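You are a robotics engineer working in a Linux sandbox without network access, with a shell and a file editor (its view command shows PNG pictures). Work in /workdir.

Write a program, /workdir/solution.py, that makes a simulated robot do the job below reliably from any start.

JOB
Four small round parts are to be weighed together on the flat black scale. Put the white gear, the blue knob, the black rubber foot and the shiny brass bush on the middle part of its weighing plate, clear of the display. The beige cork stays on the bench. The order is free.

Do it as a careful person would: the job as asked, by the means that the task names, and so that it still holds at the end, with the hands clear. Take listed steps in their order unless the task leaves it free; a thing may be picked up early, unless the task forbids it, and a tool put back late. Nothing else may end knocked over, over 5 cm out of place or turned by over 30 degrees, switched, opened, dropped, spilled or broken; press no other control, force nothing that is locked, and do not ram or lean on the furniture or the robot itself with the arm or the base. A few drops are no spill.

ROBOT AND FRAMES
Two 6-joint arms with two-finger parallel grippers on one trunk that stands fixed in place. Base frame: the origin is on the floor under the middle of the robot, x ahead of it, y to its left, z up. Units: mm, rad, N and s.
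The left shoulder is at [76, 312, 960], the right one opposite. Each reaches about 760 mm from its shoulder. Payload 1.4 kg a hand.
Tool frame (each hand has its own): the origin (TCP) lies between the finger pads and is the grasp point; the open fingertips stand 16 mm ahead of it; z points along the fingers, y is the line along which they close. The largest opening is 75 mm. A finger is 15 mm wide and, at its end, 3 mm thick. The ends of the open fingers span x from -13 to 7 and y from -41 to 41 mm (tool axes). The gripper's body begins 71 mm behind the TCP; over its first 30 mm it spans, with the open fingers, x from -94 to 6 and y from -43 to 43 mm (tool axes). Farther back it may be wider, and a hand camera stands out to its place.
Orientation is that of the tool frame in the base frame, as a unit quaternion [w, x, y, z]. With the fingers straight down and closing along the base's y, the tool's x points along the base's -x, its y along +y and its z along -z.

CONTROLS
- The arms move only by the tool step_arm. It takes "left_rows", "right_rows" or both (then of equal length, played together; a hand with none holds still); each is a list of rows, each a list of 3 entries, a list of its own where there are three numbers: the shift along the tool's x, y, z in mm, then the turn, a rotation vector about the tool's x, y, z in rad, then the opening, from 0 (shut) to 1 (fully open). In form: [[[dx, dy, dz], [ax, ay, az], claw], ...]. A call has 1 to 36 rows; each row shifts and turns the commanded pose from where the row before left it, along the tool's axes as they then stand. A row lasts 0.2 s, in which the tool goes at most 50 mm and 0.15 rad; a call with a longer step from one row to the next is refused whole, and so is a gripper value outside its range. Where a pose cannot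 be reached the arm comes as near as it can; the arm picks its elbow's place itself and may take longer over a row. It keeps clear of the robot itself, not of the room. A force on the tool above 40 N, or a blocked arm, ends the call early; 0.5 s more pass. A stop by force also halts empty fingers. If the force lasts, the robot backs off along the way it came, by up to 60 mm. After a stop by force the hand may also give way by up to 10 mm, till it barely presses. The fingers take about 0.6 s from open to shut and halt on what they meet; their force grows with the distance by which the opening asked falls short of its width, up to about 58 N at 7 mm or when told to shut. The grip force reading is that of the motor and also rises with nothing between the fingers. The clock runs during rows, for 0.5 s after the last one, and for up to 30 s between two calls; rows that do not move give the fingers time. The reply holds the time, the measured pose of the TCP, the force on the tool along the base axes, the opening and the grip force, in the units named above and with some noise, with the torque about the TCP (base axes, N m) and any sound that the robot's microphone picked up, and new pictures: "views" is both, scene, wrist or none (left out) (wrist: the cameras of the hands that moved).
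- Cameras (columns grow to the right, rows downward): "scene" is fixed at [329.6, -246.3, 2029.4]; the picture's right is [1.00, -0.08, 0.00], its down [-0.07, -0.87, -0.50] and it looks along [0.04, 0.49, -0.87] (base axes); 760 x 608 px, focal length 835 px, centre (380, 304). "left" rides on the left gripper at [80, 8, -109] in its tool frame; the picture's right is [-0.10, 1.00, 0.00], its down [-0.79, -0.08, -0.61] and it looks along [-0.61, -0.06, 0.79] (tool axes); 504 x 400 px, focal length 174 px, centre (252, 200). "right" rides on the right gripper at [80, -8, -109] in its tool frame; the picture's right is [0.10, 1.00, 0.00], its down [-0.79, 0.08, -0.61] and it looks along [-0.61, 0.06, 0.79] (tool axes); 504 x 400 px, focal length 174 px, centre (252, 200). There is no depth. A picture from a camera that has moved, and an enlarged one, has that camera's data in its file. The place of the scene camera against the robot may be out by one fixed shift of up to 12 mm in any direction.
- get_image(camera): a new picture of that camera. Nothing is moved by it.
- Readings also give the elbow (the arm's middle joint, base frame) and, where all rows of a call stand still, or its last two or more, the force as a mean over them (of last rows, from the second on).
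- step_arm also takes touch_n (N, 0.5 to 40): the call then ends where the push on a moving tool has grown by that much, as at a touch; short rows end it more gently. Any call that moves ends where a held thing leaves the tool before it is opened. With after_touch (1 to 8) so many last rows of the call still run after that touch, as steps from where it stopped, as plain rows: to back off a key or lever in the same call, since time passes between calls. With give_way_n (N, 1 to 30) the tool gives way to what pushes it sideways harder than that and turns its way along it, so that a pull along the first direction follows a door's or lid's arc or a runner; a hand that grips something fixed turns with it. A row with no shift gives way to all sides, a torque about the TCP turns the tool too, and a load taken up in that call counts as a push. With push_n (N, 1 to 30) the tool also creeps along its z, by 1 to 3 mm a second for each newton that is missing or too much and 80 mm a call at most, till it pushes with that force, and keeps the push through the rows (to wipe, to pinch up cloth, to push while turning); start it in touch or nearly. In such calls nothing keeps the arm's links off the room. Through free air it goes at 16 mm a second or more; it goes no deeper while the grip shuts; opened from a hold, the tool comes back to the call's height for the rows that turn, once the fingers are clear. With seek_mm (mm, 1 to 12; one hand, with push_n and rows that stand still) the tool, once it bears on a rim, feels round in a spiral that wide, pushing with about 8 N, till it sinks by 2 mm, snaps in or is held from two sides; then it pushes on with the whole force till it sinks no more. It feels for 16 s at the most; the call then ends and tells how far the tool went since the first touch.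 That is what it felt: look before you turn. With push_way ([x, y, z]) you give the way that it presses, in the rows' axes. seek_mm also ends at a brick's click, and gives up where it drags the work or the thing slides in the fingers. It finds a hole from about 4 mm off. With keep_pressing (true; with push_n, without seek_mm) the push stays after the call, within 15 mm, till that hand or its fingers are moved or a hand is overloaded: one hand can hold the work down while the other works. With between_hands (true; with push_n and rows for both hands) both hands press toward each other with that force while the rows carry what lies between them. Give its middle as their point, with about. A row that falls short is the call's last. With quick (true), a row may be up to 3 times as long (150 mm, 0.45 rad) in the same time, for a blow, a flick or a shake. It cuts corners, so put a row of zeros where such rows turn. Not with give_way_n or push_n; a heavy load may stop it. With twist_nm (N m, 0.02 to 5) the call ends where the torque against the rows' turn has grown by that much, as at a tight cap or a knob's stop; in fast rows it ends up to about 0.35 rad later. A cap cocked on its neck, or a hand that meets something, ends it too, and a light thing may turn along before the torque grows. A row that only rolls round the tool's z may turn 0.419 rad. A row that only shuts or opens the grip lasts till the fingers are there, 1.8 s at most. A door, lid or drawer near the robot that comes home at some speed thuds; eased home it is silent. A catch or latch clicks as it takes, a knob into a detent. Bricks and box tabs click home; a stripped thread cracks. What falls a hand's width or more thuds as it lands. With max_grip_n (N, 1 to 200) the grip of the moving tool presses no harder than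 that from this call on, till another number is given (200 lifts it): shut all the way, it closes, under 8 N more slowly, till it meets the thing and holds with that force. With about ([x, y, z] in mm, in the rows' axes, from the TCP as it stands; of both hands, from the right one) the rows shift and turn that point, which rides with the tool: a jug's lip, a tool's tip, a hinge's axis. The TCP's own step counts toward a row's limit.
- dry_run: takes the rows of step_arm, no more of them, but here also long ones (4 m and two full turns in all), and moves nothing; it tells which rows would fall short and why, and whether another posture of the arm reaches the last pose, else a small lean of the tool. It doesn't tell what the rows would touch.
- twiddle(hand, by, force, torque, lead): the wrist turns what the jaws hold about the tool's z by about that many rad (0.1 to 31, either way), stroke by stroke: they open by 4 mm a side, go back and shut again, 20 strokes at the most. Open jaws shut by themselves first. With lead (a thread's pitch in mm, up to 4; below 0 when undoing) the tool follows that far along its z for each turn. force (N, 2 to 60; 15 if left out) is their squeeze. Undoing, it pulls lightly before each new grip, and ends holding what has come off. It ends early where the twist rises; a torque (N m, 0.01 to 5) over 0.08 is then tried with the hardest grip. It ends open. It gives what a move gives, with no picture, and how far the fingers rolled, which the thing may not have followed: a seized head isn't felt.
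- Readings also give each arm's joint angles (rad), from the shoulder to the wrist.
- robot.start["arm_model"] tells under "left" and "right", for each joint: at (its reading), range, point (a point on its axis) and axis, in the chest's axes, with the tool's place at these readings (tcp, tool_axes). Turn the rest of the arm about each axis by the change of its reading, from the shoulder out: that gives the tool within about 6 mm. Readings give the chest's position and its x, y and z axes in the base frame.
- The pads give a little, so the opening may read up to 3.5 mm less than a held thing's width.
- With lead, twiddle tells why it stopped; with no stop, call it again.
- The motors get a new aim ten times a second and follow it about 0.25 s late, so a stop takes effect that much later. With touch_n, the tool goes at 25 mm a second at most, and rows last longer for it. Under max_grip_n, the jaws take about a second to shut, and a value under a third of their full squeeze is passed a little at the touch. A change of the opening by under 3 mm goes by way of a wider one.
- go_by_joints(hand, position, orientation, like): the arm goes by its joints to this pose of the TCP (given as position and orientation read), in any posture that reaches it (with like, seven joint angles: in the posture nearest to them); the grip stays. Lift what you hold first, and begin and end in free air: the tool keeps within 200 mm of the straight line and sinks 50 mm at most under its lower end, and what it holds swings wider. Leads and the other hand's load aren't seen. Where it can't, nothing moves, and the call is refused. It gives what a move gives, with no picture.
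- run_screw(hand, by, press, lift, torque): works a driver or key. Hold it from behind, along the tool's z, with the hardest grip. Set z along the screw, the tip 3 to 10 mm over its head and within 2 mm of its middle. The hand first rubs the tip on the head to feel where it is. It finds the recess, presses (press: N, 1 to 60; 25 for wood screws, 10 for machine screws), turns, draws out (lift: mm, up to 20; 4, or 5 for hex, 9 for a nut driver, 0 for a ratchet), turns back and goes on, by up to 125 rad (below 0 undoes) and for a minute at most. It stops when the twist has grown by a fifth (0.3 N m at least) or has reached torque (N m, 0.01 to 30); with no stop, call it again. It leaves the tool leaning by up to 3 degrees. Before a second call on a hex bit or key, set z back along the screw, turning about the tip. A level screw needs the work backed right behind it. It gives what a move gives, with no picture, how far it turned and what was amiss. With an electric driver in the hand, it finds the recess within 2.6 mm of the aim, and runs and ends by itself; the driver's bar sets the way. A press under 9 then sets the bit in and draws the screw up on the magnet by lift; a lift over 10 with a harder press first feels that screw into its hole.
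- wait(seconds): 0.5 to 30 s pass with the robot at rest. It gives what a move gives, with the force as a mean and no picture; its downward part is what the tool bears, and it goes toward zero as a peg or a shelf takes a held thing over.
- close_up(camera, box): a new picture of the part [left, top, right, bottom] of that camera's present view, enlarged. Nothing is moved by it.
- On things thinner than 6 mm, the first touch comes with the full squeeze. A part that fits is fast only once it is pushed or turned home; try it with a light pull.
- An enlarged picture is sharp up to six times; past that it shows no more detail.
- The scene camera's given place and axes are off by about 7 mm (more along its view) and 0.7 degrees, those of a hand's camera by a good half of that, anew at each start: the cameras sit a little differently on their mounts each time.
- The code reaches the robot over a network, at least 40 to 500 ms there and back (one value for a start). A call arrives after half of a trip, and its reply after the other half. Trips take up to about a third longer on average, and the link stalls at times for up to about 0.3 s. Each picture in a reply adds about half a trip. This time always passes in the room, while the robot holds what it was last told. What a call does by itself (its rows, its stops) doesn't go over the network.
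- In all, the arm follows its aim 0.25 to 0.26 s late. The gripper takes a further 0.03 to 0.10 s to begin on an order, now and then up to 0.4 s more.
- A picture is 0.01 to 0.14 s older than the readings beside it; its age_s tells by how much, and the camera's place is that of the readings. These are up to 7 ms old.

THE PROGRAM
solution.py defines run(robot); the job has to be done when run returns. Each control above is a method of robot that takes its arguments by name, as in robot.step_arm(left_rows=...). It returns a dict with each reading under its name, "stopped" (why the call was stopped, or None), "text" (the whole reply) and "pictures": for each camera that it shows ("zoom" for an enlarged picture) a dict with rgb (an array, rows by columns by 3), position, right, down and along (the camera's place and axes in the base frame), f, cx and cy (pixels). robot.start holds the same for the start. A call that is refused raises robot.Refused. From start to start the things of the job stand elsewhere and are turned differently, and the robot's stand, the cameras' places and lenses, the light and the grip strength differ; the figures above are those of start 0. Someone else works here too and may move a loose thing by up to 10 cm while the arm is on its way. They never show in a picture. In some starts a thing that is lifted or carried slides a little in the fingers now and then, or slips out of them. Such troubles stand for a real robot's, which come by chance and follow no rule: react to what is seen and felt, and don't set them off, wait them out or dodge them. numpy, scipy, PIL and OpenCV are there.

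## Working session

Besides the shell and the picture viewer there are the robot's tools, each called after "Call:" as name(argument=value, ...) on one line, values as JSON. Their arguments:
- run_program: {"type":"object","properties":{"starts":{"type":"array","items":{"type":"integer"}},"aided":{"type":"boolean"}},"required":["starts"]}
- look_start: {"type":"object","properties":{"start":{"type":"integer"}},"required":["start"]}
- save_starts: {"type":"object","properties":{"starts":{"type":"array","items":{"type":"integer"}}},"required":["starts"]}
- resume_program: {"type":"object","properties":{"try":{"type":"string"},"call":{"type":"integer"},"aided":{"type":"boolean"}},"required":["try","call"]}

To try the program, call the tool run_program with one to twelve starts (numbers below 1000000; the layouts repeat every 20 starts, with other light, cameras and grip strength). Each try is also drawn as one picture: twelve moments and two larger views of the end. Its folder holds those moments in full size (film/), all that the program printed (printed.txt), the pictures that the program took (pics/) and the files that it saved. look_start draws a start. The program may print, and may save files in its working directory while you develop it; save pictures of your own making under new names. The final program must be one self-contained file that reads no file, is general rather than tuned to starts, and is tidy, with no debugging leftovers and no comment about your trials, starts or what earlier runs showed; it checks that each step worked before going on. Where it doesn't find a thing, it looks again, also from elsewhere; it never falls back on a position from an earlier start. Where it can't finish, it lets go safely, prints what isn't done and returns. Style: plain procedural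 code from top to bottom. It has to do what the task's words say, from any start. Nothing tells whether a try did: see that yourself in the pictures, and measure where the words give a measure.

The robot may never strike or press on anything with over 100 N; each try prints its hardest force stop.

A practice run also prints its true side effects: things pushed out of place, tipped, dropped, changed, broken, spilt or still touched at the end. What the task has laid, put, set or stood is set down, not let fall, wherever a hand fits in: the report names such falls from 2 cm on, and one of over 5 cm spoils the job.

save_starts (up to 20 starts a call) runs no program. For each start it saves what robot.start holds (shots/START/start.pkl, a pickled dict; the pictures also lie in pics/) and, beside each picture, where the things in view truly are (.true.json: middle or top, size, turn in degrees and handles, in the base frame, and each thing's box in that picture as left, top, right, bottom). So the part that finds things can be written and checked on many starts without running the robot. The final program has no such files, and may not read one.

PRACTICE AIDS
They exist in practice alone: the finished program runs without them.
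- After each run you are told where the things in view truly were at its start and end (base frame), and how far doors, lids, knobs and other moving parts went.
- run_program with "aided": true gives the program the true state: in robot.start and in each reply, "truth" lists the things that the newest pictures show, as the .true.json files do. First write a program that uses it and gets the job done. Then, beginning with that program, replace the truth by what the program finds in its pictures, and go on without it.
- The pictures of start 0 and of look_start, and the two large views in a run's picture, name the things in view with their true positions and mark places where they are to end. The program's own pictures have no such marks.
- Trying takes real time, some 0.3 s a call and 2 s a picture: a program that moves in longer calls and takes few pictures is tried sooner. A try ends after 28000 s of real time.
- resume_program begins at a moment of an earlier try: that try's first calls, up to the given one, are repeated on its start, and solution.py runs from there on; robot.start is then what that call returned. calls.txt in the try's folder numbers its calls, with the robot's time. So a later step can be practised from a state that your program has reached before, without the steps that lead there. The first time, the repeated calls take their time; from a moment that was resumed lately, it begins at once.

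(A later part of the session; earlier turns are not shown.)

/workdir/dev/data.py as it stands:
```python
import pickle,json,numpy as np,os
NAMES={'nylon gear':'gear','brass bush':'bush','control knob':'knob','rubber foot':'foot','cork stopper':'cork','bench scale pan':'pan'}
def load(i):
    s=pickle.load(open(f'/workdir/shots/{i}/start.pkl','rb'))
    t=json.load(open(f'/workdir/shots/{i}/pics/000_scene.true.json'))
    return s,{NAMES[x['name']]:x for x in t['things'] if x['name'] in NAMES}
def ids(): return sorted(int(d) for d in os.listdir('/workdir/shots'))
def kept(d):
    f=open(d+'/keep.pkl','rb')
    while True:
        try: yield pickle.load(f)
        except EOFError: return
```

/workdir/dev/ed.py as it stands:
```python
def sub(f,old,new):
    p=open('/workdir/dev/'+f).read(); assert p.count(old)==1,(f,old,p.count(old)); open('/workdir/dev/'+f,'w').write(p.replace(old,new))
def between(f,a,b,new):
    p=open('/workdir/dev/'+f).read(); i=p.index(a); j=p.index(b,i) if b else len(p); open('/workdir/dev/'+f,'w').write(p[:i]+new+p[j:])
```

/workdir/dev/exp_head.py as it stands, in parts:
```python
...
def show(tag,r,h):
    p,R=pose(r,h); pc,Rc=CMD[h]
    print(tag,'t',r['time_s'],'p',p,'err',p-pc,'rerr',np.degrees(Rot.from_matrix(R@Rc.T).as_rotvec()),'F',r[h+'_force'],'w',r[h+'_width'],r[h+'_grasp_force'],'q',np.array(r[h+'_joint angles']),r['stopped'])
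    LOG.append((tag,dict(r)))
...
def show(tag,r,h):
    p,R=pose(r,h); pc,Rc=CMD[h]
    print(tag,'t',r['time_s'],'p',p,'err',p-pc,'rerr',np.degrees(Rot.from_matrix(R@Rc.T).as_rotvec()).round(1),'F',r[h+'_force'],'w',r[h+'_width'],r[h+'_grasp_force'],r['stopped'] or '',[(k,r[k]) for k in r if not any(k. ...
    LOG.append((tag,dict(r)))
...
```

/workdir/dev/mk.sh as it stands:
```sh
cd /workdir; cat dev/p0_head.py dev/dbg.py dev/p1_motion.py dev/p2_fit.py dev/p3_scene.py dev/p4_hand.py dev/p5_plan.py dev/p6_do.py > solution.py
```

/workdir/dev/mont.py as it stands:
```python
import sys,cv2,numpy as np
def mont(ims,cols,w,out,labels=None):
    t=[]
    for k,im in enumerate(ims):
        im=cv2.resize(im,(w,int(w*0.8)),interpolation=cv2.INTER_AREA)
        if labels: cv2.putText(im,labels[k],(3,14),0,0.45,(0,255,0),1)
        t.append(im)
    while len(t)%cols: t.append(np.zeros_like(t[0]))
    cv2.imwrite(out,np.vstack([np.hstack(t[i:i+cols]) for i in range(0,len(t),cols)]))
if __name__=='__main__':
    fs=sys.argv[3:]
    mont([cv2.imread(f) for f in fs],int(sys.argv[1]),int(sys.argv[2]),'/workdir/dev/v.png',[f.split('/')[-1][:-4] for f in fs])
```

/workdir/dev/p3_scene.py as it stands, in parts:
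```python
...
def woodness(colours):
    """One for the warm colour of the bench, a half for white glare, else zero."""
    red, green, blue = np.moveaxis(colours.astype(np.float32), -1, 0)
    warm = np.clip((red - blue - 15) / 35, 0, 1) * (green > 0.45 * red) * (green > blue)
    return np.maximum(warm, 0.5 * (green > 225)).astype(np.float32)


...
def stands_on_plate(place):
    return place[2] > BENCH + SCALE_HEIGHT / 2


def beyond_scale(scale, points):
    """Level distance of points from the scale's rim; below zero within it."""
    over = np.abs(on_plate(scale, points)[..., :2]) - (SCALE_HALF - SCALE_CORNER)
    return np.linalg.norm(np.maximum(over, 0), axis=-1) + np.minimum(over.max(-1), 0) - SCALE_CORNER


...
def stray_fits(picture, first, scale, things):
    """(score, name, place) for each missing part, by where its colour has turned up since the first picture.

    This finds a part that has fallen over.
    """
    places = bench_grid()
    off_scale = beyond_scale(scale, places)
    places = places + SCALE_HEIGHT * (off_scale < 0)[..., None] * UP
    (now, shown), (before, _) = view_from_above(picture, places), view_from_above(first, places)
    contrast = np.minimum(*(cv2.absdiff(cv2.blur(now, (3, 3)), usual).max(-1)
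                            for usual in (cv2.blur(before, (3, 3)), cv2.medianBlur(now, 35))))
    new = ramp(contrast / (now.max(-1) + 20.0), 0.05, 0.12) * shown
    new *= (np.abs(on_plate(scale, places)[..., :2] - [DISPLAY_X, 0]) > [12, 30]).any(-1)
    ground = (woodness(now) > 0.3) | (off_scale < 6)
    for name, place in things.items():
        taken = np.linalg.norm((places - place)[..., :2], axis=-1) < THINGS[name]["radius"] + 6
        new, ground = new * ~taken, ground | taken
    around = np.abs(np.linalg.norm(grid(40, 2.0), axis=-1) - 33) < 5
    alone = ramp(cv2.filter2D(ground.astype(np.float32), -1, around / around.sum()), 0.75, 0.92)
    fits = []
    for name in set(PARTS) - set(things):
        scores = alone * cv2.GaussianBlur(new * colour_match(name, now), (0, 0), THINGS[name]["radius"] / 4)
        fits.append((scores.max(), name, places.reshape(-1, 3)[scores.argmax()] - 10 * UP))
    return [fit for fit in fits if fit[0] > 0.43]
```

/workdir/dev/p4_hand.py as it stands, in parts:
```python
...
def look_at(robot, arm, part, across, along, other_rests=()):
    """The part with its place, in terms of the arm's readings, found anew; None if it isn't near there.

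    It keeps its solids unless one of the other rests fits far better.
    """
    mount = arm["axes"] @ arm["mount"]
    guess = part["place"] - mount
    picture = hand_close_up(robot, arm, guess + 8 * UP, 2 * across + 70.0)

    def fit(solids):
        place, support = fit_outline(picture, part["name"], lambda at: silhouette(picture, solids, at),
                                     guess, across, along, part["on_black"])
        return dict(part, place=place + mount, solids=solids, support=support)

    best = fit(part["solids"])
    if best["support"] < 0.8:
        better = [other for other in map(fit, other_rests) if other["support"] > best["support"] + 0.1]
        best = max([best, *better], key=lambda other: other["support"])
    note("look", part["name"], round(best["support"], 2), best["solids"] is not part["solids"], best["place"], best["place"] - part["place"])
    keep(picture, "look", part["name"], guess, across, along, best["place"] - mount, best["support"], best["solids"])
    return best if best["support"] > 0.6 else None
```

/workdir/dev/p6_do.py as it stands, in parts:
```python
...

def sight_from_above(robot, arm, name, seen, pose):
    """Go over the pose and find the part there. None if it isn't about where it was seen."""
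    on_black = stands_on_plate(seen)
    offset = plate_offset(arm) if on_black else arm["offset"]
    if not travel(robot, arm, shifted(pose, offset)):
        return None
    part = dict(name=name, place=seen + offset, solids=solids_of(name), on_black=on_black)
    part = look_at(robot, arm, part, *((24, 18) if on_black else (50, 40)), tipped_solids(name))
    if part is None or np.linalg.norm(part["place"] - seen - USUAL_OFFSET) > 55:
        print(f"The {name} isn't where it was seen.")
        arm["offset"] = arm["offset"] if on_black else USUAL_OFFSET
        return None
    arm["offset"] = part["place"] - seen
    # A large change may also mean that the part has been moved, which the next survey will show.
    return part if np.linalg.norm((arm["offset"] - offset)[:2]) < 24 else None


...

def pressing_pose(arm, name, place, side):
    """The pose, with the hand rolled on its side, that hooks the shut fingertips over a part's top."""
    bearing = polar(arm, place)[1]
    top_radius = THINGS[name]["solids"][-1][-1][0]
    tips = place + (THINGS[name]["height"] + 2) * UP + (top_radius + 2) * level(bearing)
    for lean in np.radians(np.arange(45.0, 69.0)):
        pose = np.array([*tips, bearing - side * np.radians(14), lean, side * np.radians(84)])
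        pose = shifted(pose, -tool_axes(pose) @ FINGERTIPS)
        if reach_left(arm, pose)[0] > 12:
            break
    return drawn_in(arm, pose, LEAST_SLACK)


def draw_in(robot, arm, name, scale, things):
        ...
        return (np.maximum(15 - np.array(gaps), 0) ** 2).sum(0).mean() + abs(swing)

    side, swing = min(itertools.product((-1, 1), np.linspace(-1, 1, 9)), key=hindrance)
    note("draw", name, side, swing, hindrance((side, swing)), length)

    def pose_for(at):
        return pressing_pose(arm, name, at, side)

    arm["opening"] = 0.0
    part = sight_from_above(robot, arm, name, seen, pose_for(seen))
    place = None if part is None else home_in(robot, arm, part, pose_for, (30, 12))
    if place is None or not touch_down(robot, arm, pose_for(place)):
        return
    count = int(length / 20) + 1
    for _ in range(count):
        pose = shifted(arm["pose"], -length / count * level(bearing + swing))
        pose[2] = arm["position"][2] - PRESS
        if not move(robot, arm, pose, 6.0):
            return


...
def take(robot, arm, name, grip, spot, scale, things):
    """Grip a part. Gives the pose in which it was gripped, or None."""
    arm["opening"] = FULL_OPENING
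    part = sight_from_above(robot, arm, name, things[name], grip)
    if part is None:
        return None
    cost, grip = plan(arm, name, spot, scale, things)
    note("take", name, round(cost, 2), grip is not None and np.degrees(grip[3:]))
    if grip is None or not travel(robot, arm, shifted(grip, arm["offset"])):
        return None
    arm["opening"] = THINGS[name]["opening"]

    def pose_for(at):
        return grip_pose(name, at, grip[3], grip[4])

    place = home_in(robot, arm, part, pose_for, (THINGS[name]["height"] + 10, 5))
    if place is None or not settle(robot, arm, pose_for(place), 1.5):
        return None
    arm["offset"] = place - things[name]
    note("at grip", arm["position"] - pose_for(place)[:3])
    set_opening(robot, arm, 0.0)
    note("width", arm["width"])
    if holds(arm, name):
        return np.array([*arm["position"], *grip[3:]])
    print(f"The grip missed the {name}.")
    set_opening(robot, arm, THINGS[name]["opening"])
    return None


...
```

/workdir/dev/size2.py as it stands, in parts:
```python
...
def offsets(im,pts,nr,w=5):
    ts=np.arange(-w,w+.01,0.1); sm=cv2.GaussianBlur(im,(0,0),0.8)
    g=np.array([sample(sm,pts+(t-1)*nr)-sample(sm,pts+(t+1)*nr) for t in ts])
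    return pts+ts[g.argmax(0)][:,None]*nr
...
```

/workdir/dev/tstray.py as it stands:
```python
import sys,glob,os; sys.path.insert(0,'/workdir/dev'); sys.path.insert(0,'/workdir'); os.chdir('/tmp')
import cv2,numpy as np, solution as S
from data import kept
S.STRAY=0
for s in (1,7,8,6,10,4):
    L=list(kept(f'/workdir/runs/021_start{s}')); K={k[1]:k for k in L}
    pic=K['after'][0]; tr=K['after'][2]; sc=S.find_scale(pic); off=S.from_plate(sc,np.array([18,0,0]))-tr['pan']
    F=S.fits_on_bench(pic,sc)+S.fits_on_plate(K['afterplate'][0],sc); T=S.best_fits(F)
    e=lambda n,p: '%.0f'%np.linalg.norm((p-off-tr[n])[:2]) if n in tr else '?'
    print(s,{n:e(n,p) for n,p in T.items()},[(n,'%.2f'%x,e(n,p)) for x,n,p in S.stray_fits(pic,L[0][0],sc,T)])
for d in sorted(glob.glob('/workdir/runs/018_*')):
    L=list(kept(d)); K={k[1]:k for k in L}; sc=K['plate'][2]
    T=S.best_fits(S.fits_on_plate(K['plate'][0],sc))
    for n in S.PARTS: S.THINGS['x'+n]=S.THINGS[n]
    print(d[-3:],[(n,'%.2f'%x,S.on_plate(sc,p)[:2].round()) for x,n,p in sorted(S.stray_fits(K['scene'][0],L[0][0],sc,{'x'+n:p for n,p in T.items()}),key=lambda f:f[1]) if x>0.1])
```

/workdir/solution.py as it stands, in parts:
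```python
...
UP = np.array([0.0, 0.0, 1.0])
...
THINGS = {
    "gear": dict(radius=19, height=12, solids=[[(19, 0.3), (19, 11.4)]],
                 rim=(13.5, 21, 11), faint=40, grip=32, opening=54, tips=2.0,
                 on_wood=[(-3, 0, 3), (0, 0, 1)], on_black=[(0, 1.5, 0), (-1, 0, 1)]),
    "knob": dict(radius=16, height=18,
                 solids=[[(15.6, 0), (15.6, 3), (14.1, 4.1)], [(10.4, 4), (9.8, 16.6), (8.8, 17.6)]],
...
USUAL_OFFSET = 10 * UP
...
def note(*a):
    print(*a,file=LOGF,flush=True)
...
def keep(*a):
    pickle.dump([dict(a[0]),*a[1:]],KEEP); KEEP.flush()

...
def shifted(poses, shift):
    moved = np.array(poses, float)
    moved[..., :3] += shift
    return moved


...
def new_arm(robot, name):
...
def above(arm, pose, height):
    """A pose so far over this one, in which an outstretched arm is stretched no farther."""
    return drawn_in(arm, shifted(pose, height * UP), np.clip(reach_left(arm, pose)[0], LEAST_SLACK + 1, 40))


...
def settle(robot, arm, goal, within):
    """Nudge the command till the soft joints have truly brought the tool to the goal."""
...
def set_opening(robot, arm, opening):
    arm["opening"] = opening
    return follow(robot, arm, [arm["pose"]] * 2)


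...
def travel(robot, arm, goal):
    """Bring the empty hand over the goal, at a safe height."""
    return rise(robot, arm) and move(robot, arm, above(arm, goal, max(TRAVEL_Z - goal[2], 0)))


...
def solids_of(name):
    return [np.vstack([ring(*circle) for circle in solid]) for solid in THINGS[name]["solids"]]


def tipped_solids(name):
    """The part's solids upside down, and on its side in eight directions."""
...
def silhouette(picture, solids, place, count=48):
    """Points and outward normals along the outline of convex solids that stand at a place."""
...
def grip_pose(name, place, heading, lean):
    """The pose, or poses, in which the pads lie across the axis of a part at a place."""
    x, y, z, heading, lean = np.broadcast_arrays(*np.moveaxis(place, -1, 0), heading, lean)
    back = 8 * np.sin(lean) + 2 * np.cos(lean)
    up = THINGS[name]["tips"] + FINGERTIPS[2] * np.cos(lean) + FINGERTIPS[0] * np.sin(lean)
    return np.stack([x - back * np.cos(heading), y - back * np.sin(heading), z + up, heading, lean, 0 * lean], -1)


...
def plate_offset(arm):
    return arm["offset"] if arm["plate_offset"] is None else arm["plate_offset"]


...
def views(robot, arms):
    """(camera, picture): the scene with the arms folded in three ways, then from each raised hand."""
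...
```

View /workdir/dev/v.png

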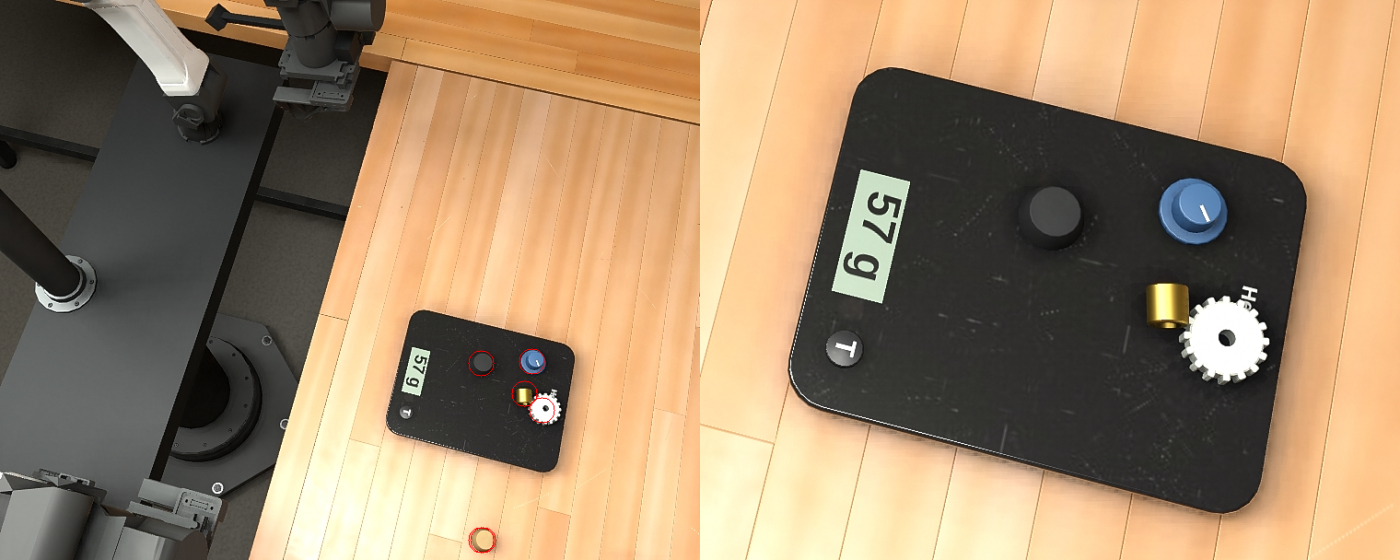

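```bash
cd /workdir && python3 - <<'E'
import sys; sys.path.insert(0,'dev')
from ed import *
sub('p3_scene.py','''    ground = (woodness(now) > 0.3) | (off_scale < 6)
''','''    ground = (np.minimum(woodness(now), woodness(cv2.medianBlur(before, 31))) > 0.3) | (off_scale < 6)
''')
sub('p3_scene.py','''< THINGS[name]["radius"] + 6
''','''< THINGS[name]["radius"] + 4
''')
E
cat > dev/x_slip.py <<'E'

_carry, _paced, _run = carry, paced, run
DROPPED = set()
def carry(robot, arm, name, goal, offsets, scale, others):
    global paced
    if name in DROPPED: return _carry(robot, arm, name, goal, offsets, scale, others)
    DROPPED.add(name)
    rng = np.random.default_rng(int(abs(robot.start['left_position'][0]*10))+len(DROPPED))
    limit = rng.uniform(-40, 22)
    def cut(a, path, step):
        if step == 16.0:
            under = -grip_pose(name, np.zeros(3), goal[3], goal[4])[:3]
            k = np.argmax(beyond_scale(scale, path[:, :3] + under - offsets[0]) < limit)
            path = path[:max(k, 5)]
        return _paced(a, path, step)
    paced = cut
    _carry(robot, arm, name, goal, offsets, scale, others)
    paced = _paced
    set_opening(robot, arm, arm['width'] + 6); set_opening(robot, arm, 0)
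    note('STAGED', name, limit)
    return False
E
cat > dev/x_views.py <<'E'

def run(robot):
    arms = [new_arm(robot, name) for name in ("left", "right")]
    for camera, picture in views(robot, arms):
        keep(picture, "scene", camera)
E
sh dev/mk.sh; cat dev/x_slip.py >> solution.py; sed -i 's/> 0.43\]/> STRAY]/' solution.py; python3 dev/tstray.py 2>&1 | sed 's/array//g' | cut -c1-220; sh dev/mk.sh; cat dev/x_slip.py >> solution.py
```

```text
1 {'cork': '1', 'knob': '2', 'bush': '4', 'foot': '2'} [('gear', '0.52', '7')]
7 {'knob': '1', 'cork': '3'} [('foot', '0.53', '1'), ('bush', '0.90', '2'), ('gear', '0.68', '4')]
8 {'foot': '1', 'gear': '3', 'cork': '2', 'knob': '2', 'bush': '7'} []
6 {'bush': '0', 'cork': '1', 'knob': '1', 'foot': '1', 'gear': '2'} []
10 {'gear': '2', 'cork': '?', 'knob': '3', 'foot': '3'} [('bush', '0.73', '4')]
4 {'gear': '1', 'knob': '2', 'cork': '?'} [('foot', '0.89', '4'), ('bush', '0.73', '6')]
100 [('bush', '0.12', ([ 64., -19.])), ('foot', '0.34', ([ 80., -29.]))]
101 [('bush', '0.12', ([ 61., -30.])), ('foot', '0.25', ([ 63., -34.]))]
102 [('foot', '0.20', ([ 48., -16.])), ('gear', '0.12', ([-178.,  142.]))]
103 [('foot', '0.41', ([42., 27.]))]
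104 [('foot', '0.38', ([ 90., -30.]))]
105 [('bush', '0.15', ([-15., -21.])), ('foot', '0.43', ([30., 21.])), ('knob', '0.11', ([ 41., -45.]))]
106 [('bush', '0.13', ([55., 41.])), ('foot', '0.52', ([35., 21.]))]
107 [('foot', '0.22', ([ 58., -22.])), ('gear', '0.21', ([-182.,  103.])), ('knob', '0.15', ([-44.,  34.]))]
108 [('foot', '0.22', ([ 76., -37.]))]
109 [('foot', '0.28', ([71., 22.]))]
110 [('bush', '0.11', ([-10.,  40.])), ('foot', '0.38', ([ 85., -31.])), ('gear', '0.12', ([-174.,  -76.]))]
111 [('bush', '0.16', ([ 67., -36.])), ('foot', '0.26', ([-45.,  38.]))]
```

Call:
run_program(starts=[23,34,4,17,8,10], aided=true)

```text
start 23: the program ran to its end; ended at 682 s after 279 calls; force stops 0; side effects: rubber foot was let fall 4 cm into its place; picture: runs/025_start23/film.png
truly, at the start (base frame, mm): nylon gear middle [577.0, 406.0, 926.0], turned 113.0 degrees; bench scale pan top [578.0, 175.0, 938.0], turned -90.0 degrees; brass bush middle [422.0, 175.0, 929.0], turned -39.0 degrees; control knob middle [660.0, 336.0, 929.0], turned -96.0 degrees; rubber foot middle [415.0, 282.0, 927.0], turned 98.0 degrees; bench scale tare button middle [474.0, 120.0, 939.0], slid to -0.0 (shut 0.0, open 2.0); bench scale middle [560.0, 175.0, 929.0], turned -90.0 degrees; printer start button middle [310.0, 646.0, 967.0], slid to -0.0 (shut 0.0, open 3.0); printer door middle [186.0, 643.0, 1170.0], turned to 0.0 degrees (shut 0.0, open 115.0); printer heater dial middle [50.0, 641.0, 956.0], turned to 0.0 degrees (shut 0.0, open 90.0); cork stopper middle [600.0, -5.0, 931.0], turned -90.0 degrees
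truly, at the end (base frame, mm): nylon gear middle [555.0, 203.0, 944.0], turned 72.0 degrees; bench scale pan top [578.0, 174.0, 938.0], turned -90.0 degrees; brass bush middle [549.0, 140.0, 947.0], turned -47.0 degrees; control knob middle [603.0, 159.0, 947.0], turned 122.0 degrees; rubber foot middle [491.0, 284.0, 927.0], turned -93.0 degrees; bench scale tare button middle [474.0, 120.0, 939.0], slid to -0.0 (shut 0.0, open 2.0); bench scale middle [560.0, 175.0, 929.0], turned -90.0 degrees; printer start button middle [310.0, 646.0, 967.0], slid to -0.0 (shut 0.0, open 3.0); printer door middle [186.0, 643.0, 1170.0], turned to 0.0 degrees (shut 0.0, open 115.0); printer heater dial middle [50.0, 641.0, 956.0], turned to 0.0 degrees (shut 0.0, open 90.0)
truly, parts that move: bench scale tare button slides from 0 (shut) to 2 (open) mm: -0 at the start, -0 to -0 on the way, -0 at the end; printer start button slides from 0 (shut) to 3 (open) mm: -0 at the start, -0 to -0 on the way, -0 at the end; printer door turns from 0 (shut) to 115 (open) degrees: 0 at the start, 0 to 0 on the way, 0 at the end; printer heater dial turns from 0 (shut) to 90 (open) degrees: 0 at the start, 0 to 0 on the way, 0 at the end
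The knob slipped out of the fingers.
The foot slipped out of the fingers.
The bush slipped out of the fingers.
The gear slipped out of the fingers.
The foot isn't where it was seen.
The foot isn't where it was seen.
The foot isn't where it was seen.
The foot isn't where it was seen.
The foot isn't where it was seen.
The foot isn't where it was seen.
The foot isn't where it was seen.
The foot isn't where it was seen.
The foot isn't where it was seen.
The gear is 25 mm within the middle of the plate.
The knob is 28 mm within the middle of the plate.
Not done: the foot isn't on the middle of the plate.
The bush is 25 mm within the middle of the plate.

start 34: the program ran to its end; ended at 790 s after 360 calls; force stops 0; side effects: none; picture: runs/025_start34/film.png
truly, at the start (base frame, mm): nylon gear middle [558.0, 303.0, 926.0], turned 36.0 degrees; bench scale pan top [678.0, -10.0, 938.0], turned -90.0 degrees; brass bush middle [518.0, -100.0, 929.0], turned 148.0 degrees; control knob middle [820.0, 299.0, 929.0], turned 3.0 degrees; rubber foot middle [446.0, -19.0, 927.0], turned 123.0 degrees; bench scale tare button middle [574.0, -65.0, 939.0], slid to -0.0 (shut 0.0, open 2.0); cork stopper middle [700.0, -190.0, 931.0], turned -90.0 degrees
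truly, at the end (base frame, mm): nylon gear middle [646.0, -5.0, 944.0], turned 17.0 degrees; bench scale pan top [678.0, -10.0, 938.0], turned -90.0 degrees; brass bush middle [640.0, -53.0, 947.0], turned 149.0 degrees; control knob middle [651.0, 23.0, 947.0], turned 36.0 degrees; rubber foot middle [681.0, -45.0, 945.0], turned 119.0 degrees; bench scale tare button middle [574.0, -65.0, 939.0], slid to -0.0 (shut 0.0, open 2.0)
truly, parts that move: bench scale tare button slides from 0 (shut) to 2 (open) mm: -0 at the start, -0 to -0 on the way, -0 at the end
The bush slipped out of the fingers.
The foot slipped out of the fingers.
The gear slipped out of the fingers.
The grip missed the foot.
The knob slipped out of the fingers.
The gear is 19 mm within the middle of the plate.
The knob is 22 mm within the middle of the plate.
The foot is 20 mm within the middle of the plate.
The bush is 18 mm within the middle of the plate.

start 4: the program ran to its end; ended at 728 s after 305 calls; force stops 0; side effects: nylon gear was let fall 3 cm into its place; picture: runs/025_start4/film.png
truly, at the start (base frame, mm): nylon gear middle [402.0, 457.0, 926.0], turned 1.0 degrees; bench scale pan top [609.0, 230.0, 938.0], turned -90.0 degrees; brass bush middle [375.0, 102.0, 929.0], turned 145.0 degrees; control knob middle [634.0, 387.0, 929.0], turned -78.0 degrees; rubber foot middle [568.0, 369.0, 927.0], turned -93.0 degrees; printer door middle [186.0, 743.0, 1170.0], turned to 0.0 degrees (shut 0.0, open 115.0); printer start button middle [310.0, 746.0, 967.0], slid to -0.0 (shut 0.0, open 3.0); build plate middle [180.0, 951.0, 1018.0], slid to -0.0 (shut 0.0, open 200.0); filament printer middle [219.0, 940.0, 1171.0], turned 0.0 degrees
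truly, at the end (base frame, mm): nylon gear middle [533.0, 329.0, 936.0], turned 4.0 degrees; bench scale pan top [609.0, 230.0, 938.0], turned -90.0 degrees; brass bush middle [577.0, 196.0, 947.0], turned 106.0 degrees; control knob middle [648.0, 202.0, 947.0], turned -53.0 degrees; rubber foot middle [641.0, 263.0, 945.0], turned -92.0 degrees; bench scale tare button middle [505.0, 175.0, 939.0], slid to -0.0 (shut 0.0, open 2.0); bench scale middle [591.0, 230.0, 929.0], turned -90.0 degrees
truly, parts that move: printer door turns from 0 (shut) to 115 (open) degrees: 0 at the start, 0 to 0 on the way, 0 at the end; printer start button slides from 0 (shut) to 3 (open) mm: -0 at the start, -0 to -0 on the way, -0 at the end; build plate slides from 0 (shut) to 200 (open) mm: -0 at the start, -0 to -0 on the way, -0 at the end; bench scale tare button slides from 0 (shut) to 2 (open) mm: -0 at the start, -0 to -0 on the way, -0 at the end
The knob slipped out of the fingers.
The foot slipped out of the fingers.
The bush slipped out of the fingers.
The gear slipped out of the fingers.
Not done: the gear isn't on the middle of the plate.
The knob is 16 mm within the middle of the plate.
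The foot is 21 mm within the middle of the plate.
The bush is 26 mm within the middle of the plate.

start 17: the program ran to its end; ended at 858 s after 335 calls; force stops 0; side effects: nylon gear was let fall 3 cm into its place; brass bush was let fall 3 cm into its place; picture: runs/025_start17/film.png
truly, at the start (base frame, mm): nylon gear middle [494.0, 390.0, 926.0], turned -77.0 degrees; bench scale pan top [678.0, 163.0, 938.0], turned -90.0 degrees; brass bush middle [467.0, 21.0, 929.0], turned -126.0 degrees; control knob middle [706.0, 318.0, 929.0], turned 130.0 degrees; rubber foot middle [604.0, 312.0, 927.0], turned 28.0 degrees; printer door middle [286.0, 743.0, 1170.0], turned to 0.0 degrees (shut 0.0, open 115.0); printer start button middle [410.0, 746.0, 967.0], slid to -0.0 (shut 0.0, open 3.0); filament printer middle [319.0, 940.0, 1171.0], turned 0.0 degrees
truly, at the end (base frame, mm): nylon gear middle [568.0, 286.0, 936.0], turned 4.0 degrees; bench scale pan top [677.0, 164.0, 938.0], turned -91.0 degrees; brass bush middle [582.0, 56.0, 929.0], turned 81.0 degrees; control knob middle [706.0, 318.0, 929.0], turned 130.0 degrees; rubber foot middle [675.0, 139.0, 945.0], turned 25.0 degrees; bench scale tare button middle [572.0, 111.0, 939.0], slid to -0.0 (shut 0.0, open 2.0); bench scale middle [659.0, 164.0, 929.0], turned -91.0 degrees
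truly, parts that move: printer door turns from 0 (shut) to 115 (open) degrees: 0 at the start, 0 to 0 on the way, 0 at the end; printer start button slides from 0 (shut) to 3 (open) mm: -0 at the start, -0 to -0 on the way, -0 at the end; bench scale tare button slides from 0 (shut) to 2 (open) mm: -0 at the start, -0 to -0 on the way, -0 at the end
The foot slipped out of the fingers.
The gear slipped out of the fingers.
The bush slipped out of the fingers.
The gear isn't where it was seen.
The gear isn't where it was seen.
The gear isn't where it was seen.
The gear isn't where it was seen.
The gear isn't where it was seen.
The gear isn't where it was seen.
The gear isn't where it was seen.
The gear isn't where it was seen.
The gear isn't where it was seen.
Not done: the gear isn't on the middle of the plate.
Not done: the knob isn't on the middle of the plate.
The foot is 30 mm within the middle of the plate.
Not done: the bush isn't on the middle of the plate.

start 8: the program ran to its end; ended at 526 s after 220 calls; force stops 0; side effects: none; picture: runs/025_start8/film.png
truly, at the start (base frame, mm): nylon gear middle [526.0, 256.0, 926.0], turned -103.0 degrees; bench scale pan top [578.0, -50.0, 938.0], turned -90.0 degrees; brass bush middle [513.0, -162.0, 929.0], turned -81.0 degrees; control knob middle [636.0, 269.0, 929.0], turned 178.0 degrees; rubber foot middle [519.0, 126.0, 927.0], turned -26.0 degrees; bench scale tare button middle [474.0, -105.0, 939.0], slid to -0.0 (shut 0.0, open 2.0); cork stopper middle [600.0, -230.0, 931.0], turned -90.0 degrees; bench scale middle [560.0, -50.0, 929.0], turned -90.0 degrees
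truly, at the end (base frame, mm): nylon gear middle [602.0, -37.0, 944.0], turned -127.0 degrees; bench scale pan top [578.0, -50.0, 938.0], turned -90.0 degrees; brass bush middle [590.0, -105.0, 947.0], turned -125.0 degrees; control knob middle [550.0, -20.0, 947.0], turned -175.0 degrees; rubber foot middle [541.0, 45.0, 936.0], turned -23.0 degrees; bench scale tare button middle [474.0, -105.0, 939.0], slid to -0.0 (shut 0.0, open 2.0); cork stopper middle [600.0, -230.0, 931.0], turned -90.0 degrees; bench scale middle [560.0, -50.0, 929.0], turned -90.0 degrees
truly, parts that move: bench scale tare button slides from 0 (shut) to 2 (open) mm: -0 at the start, -0 to -0 on the way, -0 at the end; front case latch turns from 0 (shut) to 80 (open) degrees: 0 at the start, 0 to 0 on the way, 0 at the end; printer door turns from 0 (shut) to 115 (open) degrees: 0 at the start, 0 to 0 on the way, 0 at the end
The gear slipped out of the fingers.
The knob slipped out of the fingers.
The bush slipped out of the fingers.
The foot slipped out of the fingers.
The foot isn't where it was seen.
The foot isn't where it was seen.
The foot isn't where it was seen.
The foot isn't where it was seen.
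The foot isn't where it was seen.
The foot isn't where it was seen.
The foot isn't where it was seen.
The foot isn't where it was seen.
The foot isn't where it was seen.
The gear is 27 mm within the middle of the plate.
The knob is 23 mm within the middle of the plate.
Not done: the foot isn't on the middle of the plate.
The bush is 6 mm within the middle of the plate.

start 10: the program ran to its end; ended at 602 s after 315 calls; force stops 0; side effects: nylon gear was let fall 2 cm into its place; picture: runs/025_start10/film.png
truly, at the start (base frame, mm): nylon gear middle [382.0, 384.0, 926.0], turned -129.0 degrees; bench scale pan top [578.0, 209.0, 938.0], turned -90.0 degrees; brass bush middle [379.0, 136.0, 929.0], turned -111.0 degrees; control knob middle [624.0, 362.0, 929.0], turned -40.0 degrees; rubber foot middle [348.0, 300.0, 927.0], turned 15.0 degrees; bench scale tare button middle [474.0, 154.0, 939.0], slid to -0.0 (shut 0.0, open 2.0); bench scale middle [560.0, 209.0, 929.0], turned -90.0 degrees; printer start button middle [310.0, 646.0, 967.0], slid to -0.0 (shut 0.0, open 3.0); printer door middle [186.0, 643.0, 1170.0], turned to 0.0 degrees (shut 0.0, open 115.0); cork stopper middle [600.0, 29.0, 931.0], turned -90.0 degrees
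truly, at the end (base frame, mm): nylon gear middle [558.0, 277.0, 954.0], turned 63.0 degrees; bench scale pan top [578.0, 209.0, 938.0], turned -90.0 degrees; brass bush middle [625.0, 238.0, 947.0], turned -143.0 degrees; control knob middle [608.0, 186.0, 947.0], turned -44.0 degrees; rubber foot middle [538.0, 184.0, 945.0], turned 7.0 degrees; bench scale tare button middle [474.0, 154.0, 939.0], slid to -0.0 (shut 0.0, open 2.0); bench scale middle [560.0, 209.0, 929.0], turned -90.0 degrees; printer start button middle [310.0, 646.0, 967.0], slid to -0.0 (shut 0.0, open 3.0); printer door middle [186.0, 643.0, 1170.0], turned to 0.0 degrees (shut 0.0, open 115.0)
truly, parts that move: bench scale tare button slides from 0 (shut) to 2 (open) mm: -0 at the start, -0 to -0 on the way, -0 at the end; printer start button slides from 0 (shut) to 3 (open) mm: -0 at the start, -0 to -0 on the way, -0 at the end; printer door turns from 0 (shut) to 115 (open) degrees: 0 at the start, 0 to 0 on the way, 0 at the end
The knob slipped out of the fingers.
The foot slipped out of the fingers.
The bush slipped out of the fingers.
The gear slipped out of the fingers.
Not done: the gear isn't on the middle of the plate.
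The knob is 26 mm within the middle of the plate.
The foot is 13 mm within the middle of the plate.
The bush is 15 mm within the middle of the plate.
```

```bash
cd /workdir && cat > dev/vend.py <<'E'
import sys,os,glob; sys.path.insert(0,'/workdir/dev'); sys.path.insert(0,'/workdir'); os.chdir('/tmp')
import solution as S, numpy as np, cv2
from data import kept
from mont import mont
a=[];b=[];la=[];lb=[]
for s in sys.argv[2:]:
    K={k[1]:k for k in kept(f'/workdir/runs/{sys.argv[1]}_start{s}')}
    a.append(cv2.cvtColor(K['plate'][0]['rgb'],cv2.COLOR_RGB2BGR)); la.append(s)
    pic,_,name,guess,across,along,place,support,so=K['look']
    im=cv2.cvtColor(pic['rgb'],cv2.COLOR_RGB2BGR).copy()
    for pl,c in((guess,(255,0,0)),(place,(0,0,255))):
        for p in S.silhouette(pic,so,pl)[0][::3]: cv2.circle(im,tuple(int(round(x)) for x in p),2,c,-1)
    b.append(im); lb.append(f'{name} {support:.2f}')
mont(a+b,len(a),min(400,1550//len(a)),'/workdir/dev/v.png',la+lb)
E
python3 dev/vend.py 025 23 4 17 8 10; for s in 23 4 17 8 10; do echo == $s; grep "survey" runs/025_start$s/log.txt | tail -1| sed 's/array//g' | cut -c1-330;  grep "^\[(\|^draw" runs/025_start$s/log.txt | tail -2 | sed 's/array//g'| cut -c1-200; done
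```

```text
== 23
survey scene [550.4 183.6 938.   -0. ] [(0.93, 'foot', ([481.5, 296.5, 920. ])), (0.79, 'cork', ([589.,   3., 920.])), (0.79, 'cork', ([589.,   4., 920.])), (0.98, 'gear', ([545.6, 209.9, 938. ])), (0.96, 'knob', ([594.1, 170.8, 938. ])), (0.96, 'bush', ([540.2, 147.4, 938. ]))]
[('foot', 'left', 2.64, ([57., 39.,  0.]))]
[('foot', 'left', 2.66, ([57., 39.,  0.]))]
== 4
survey scene [610.9 238.2 938.   -0. ] [(0.8, 'cork', ([649.,  57., 920.])), (0.84, 'cork', ([648.,  57., 920.])), (0.89, 'knob', ([666.9, 207.7, 938. ])), (0.88, 'foot', ([661.2, 271.5, 938. ])), (0.98, 'bush', ([595.6, 203.3, 938. ])), (0.65, 'gear', ([554., 340., 920.]))]
[('gear', 'left', 20.42, ([-9., 27.,  0.]))]
draw gear -1 -1.0 89.93985597325944 30.0
== 17
survey scene [647.4 171.4 938.   -0. ] [(0.94, 'knob', ([694., 326., 920.])), (0.85, 'cork', ([689.,  -9., 920.])), (0.86, 'cork', ([689.,  -9., 920.])), (0.69, 'bush', ([577.,  61., 920.])), (0.9, 'foot', ([664.6, 146.2, 938. ])), (0.62, 'gear', ([556., 296., 920.]))]
[('knob', 'left', 1.02, ([-12.,  30.,   0.])), ('bush', 'left', 3.36, ([-24., -42.,   0.]))]
[('bush', 'left', 2.97, ([-12.,  30.,   0.]))]
== 8
survey scene [553.6 -45.6 938.    0. ] [(0.84, 'cork', ([ 595., -225.,  920.])), (0.97, 'gear', ([596. , -32.9, 938. ])), (0.93, 'knob', ([543.4, -14.4, 938. ])), (0.97, 'bush', ([ 585.1, -100.4,  938. ])), (0.83, 'foot', ([534.,  46., 920.]))]
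[('foot', 'right', 20.51, ([-12., -30.,   0.]))]
draw foot -1 -1.0 420.25928295509715 30.0
== 10
survey scene [580.3 213.5 938.   -0. ] [(0.93, 'cork', ([618.,  35., 920.])), (0.89, 'knob', ([626.4, 189.5, 938. ])), (0.89, 'foot', ([556.4, 188.7, 938. ])), (0.98, 'bush', ([644.2, 240.6, 938. ])), (0.5, 'gear', ([574., 282., 938.]))]
[('gear', 'left', 0.81, ([ 0., 27.,  0.]))]
[('gear', 'left', 0.81, ([ 0., 27.,  0.]))]
```

View /workdir/dev/v.png

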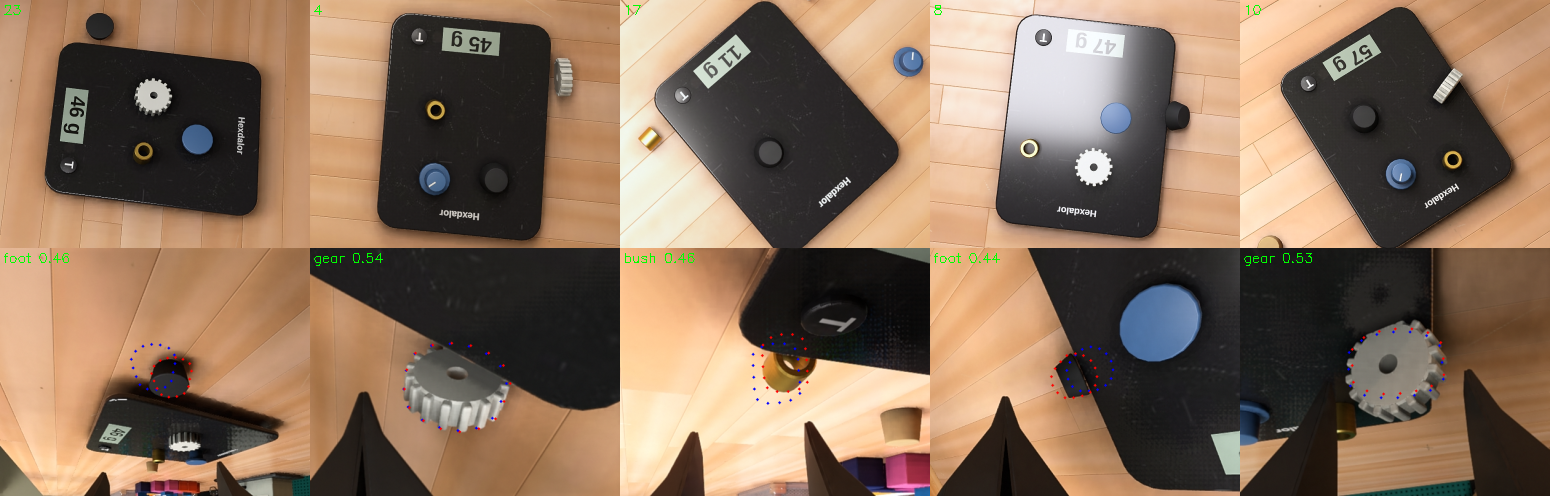

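```bash
cd /workdir && grep "look knob" runs/025_start17/log.txt | head -3; python3 - <<'E'
import sys; sys.path.insert(0,'dev')
from ed import *
sub('p3_scene.py','''< THINGS[name]["radius"] + 4
''','''< THINGS[name]["radius"] + 6
''')
sub('p4_hand.py','''    return best if best["support"] > 0.6 else None''','''    return best if best["support"] > (0.33 if part["by_scale"] else 0.6) else None''')
between('p6_do.py','def sight_from_above(','def pressing_pose','''def sight_from_above(robot, arm, name, seen, pose, scale):
    """Go over the pose and find the part there. None if it isn't about where it was seen.

    On or against the scale less of its outline shows, so the search keeps closer to that place.
    """
    on_black, by_scale = stands_on_plate(seen), beyond_scale(scale, seen) < 45
    offset = plate_offset(arm) if on_black else arm["offset"]
    if not travel(robot, arm, shifted(pose, offset)):
        return None
    across, along = (28, 18) if by_scale and offset is not USUAL_OFFSET else (50, 40)
    part = dict(name=name, place=seen + offset, solids=solids_of(name), on_black=on_black, by_scale=by_scale)
    part = look_at(robot, arm, part, across, along, tipped_solids(name))
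    if part is None or np.linalg.norm(part["place"] - seen - USUAL_OFFSET) > 65:
        print(f"The {name} isn't where it was seen.")
        return None
    arm["offset"] = part["place"] - seen
    # A large change may also mean that the part has been moved, which the next survey will show.
    return part if np.linalg.norm((arm["offset"] - offset)[:2]) < 24 else None


def home_in(robot, arm, part, pose_for, heights):
    """Come down toward pose_for(place), looking anew at each height. Gives the last place, or None."""
    for height in heights:
        if not settle(robot, arm, above(arm, pose_for(part["place"]), height), [2.5, 2.5, 4.0]):
            return None
        closer = look_at(robot, arm, part, 15, 12)
        if closer is not None and np.linalg.norm(closer["place"] - part["place"]) < 7 + 0.3 * height:
            part = closer
        elif not part["by_scale"] or part["support"] > 0.85:
            print(f"The {part['name']} doesn't show where it did from higher up.")
            return None
    return part["place"]


''')
sub('p6_do.py','''    part = sight_from_above(robot, arm, name, seen, pose_for(seen))
''','''    part = sight_from_above(robot, arm, name, seen, pose_for(seen), scale)
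''')
sub('p6_do.py','''things[name], grip)
    if part''','''things[name], grip, scale)
    if part''')
sub('p6_do.py','''    def pose_for(at):
        return pressing_pose(arm, name, at, side)

    arm["opening"] = 0.0
    part = sight_from_above(robot, arm, name, seen, pose_for(seen), scale)
    place = None if part is None else home_in(robot, arm, part, pose_for, (30, 12))
''','''    arm["opening"] = 0.0
    part = sight_from_above(robot, arm, name, seen, pressing_pose(arm, name, seen, side), scale)
    if part is None:
        return
    taller = max(np.vstack(part["solids"])[:, 2].max() - THINGS[name]["height"], 0)

    def pose_for(at):
        return pressing_pose(arm, name, at + taller * UP, side)

    place = home_in(robot, arm, part, pose_for, (30, 12))
''')
E
sh dev/mk.sh; cat dev/x_slip.py >> solution.py
```

```text
look knob 0.97 False [711.1 322.4 926.1] [17.1 -3.6 -3.9]
look knob 0.97 False [711.2 322.  925.9] [17.2 -4.  -4.1]
look knob 0.97 False [711.  321.7 925.7] [17.  -4.3 -4.3]
```

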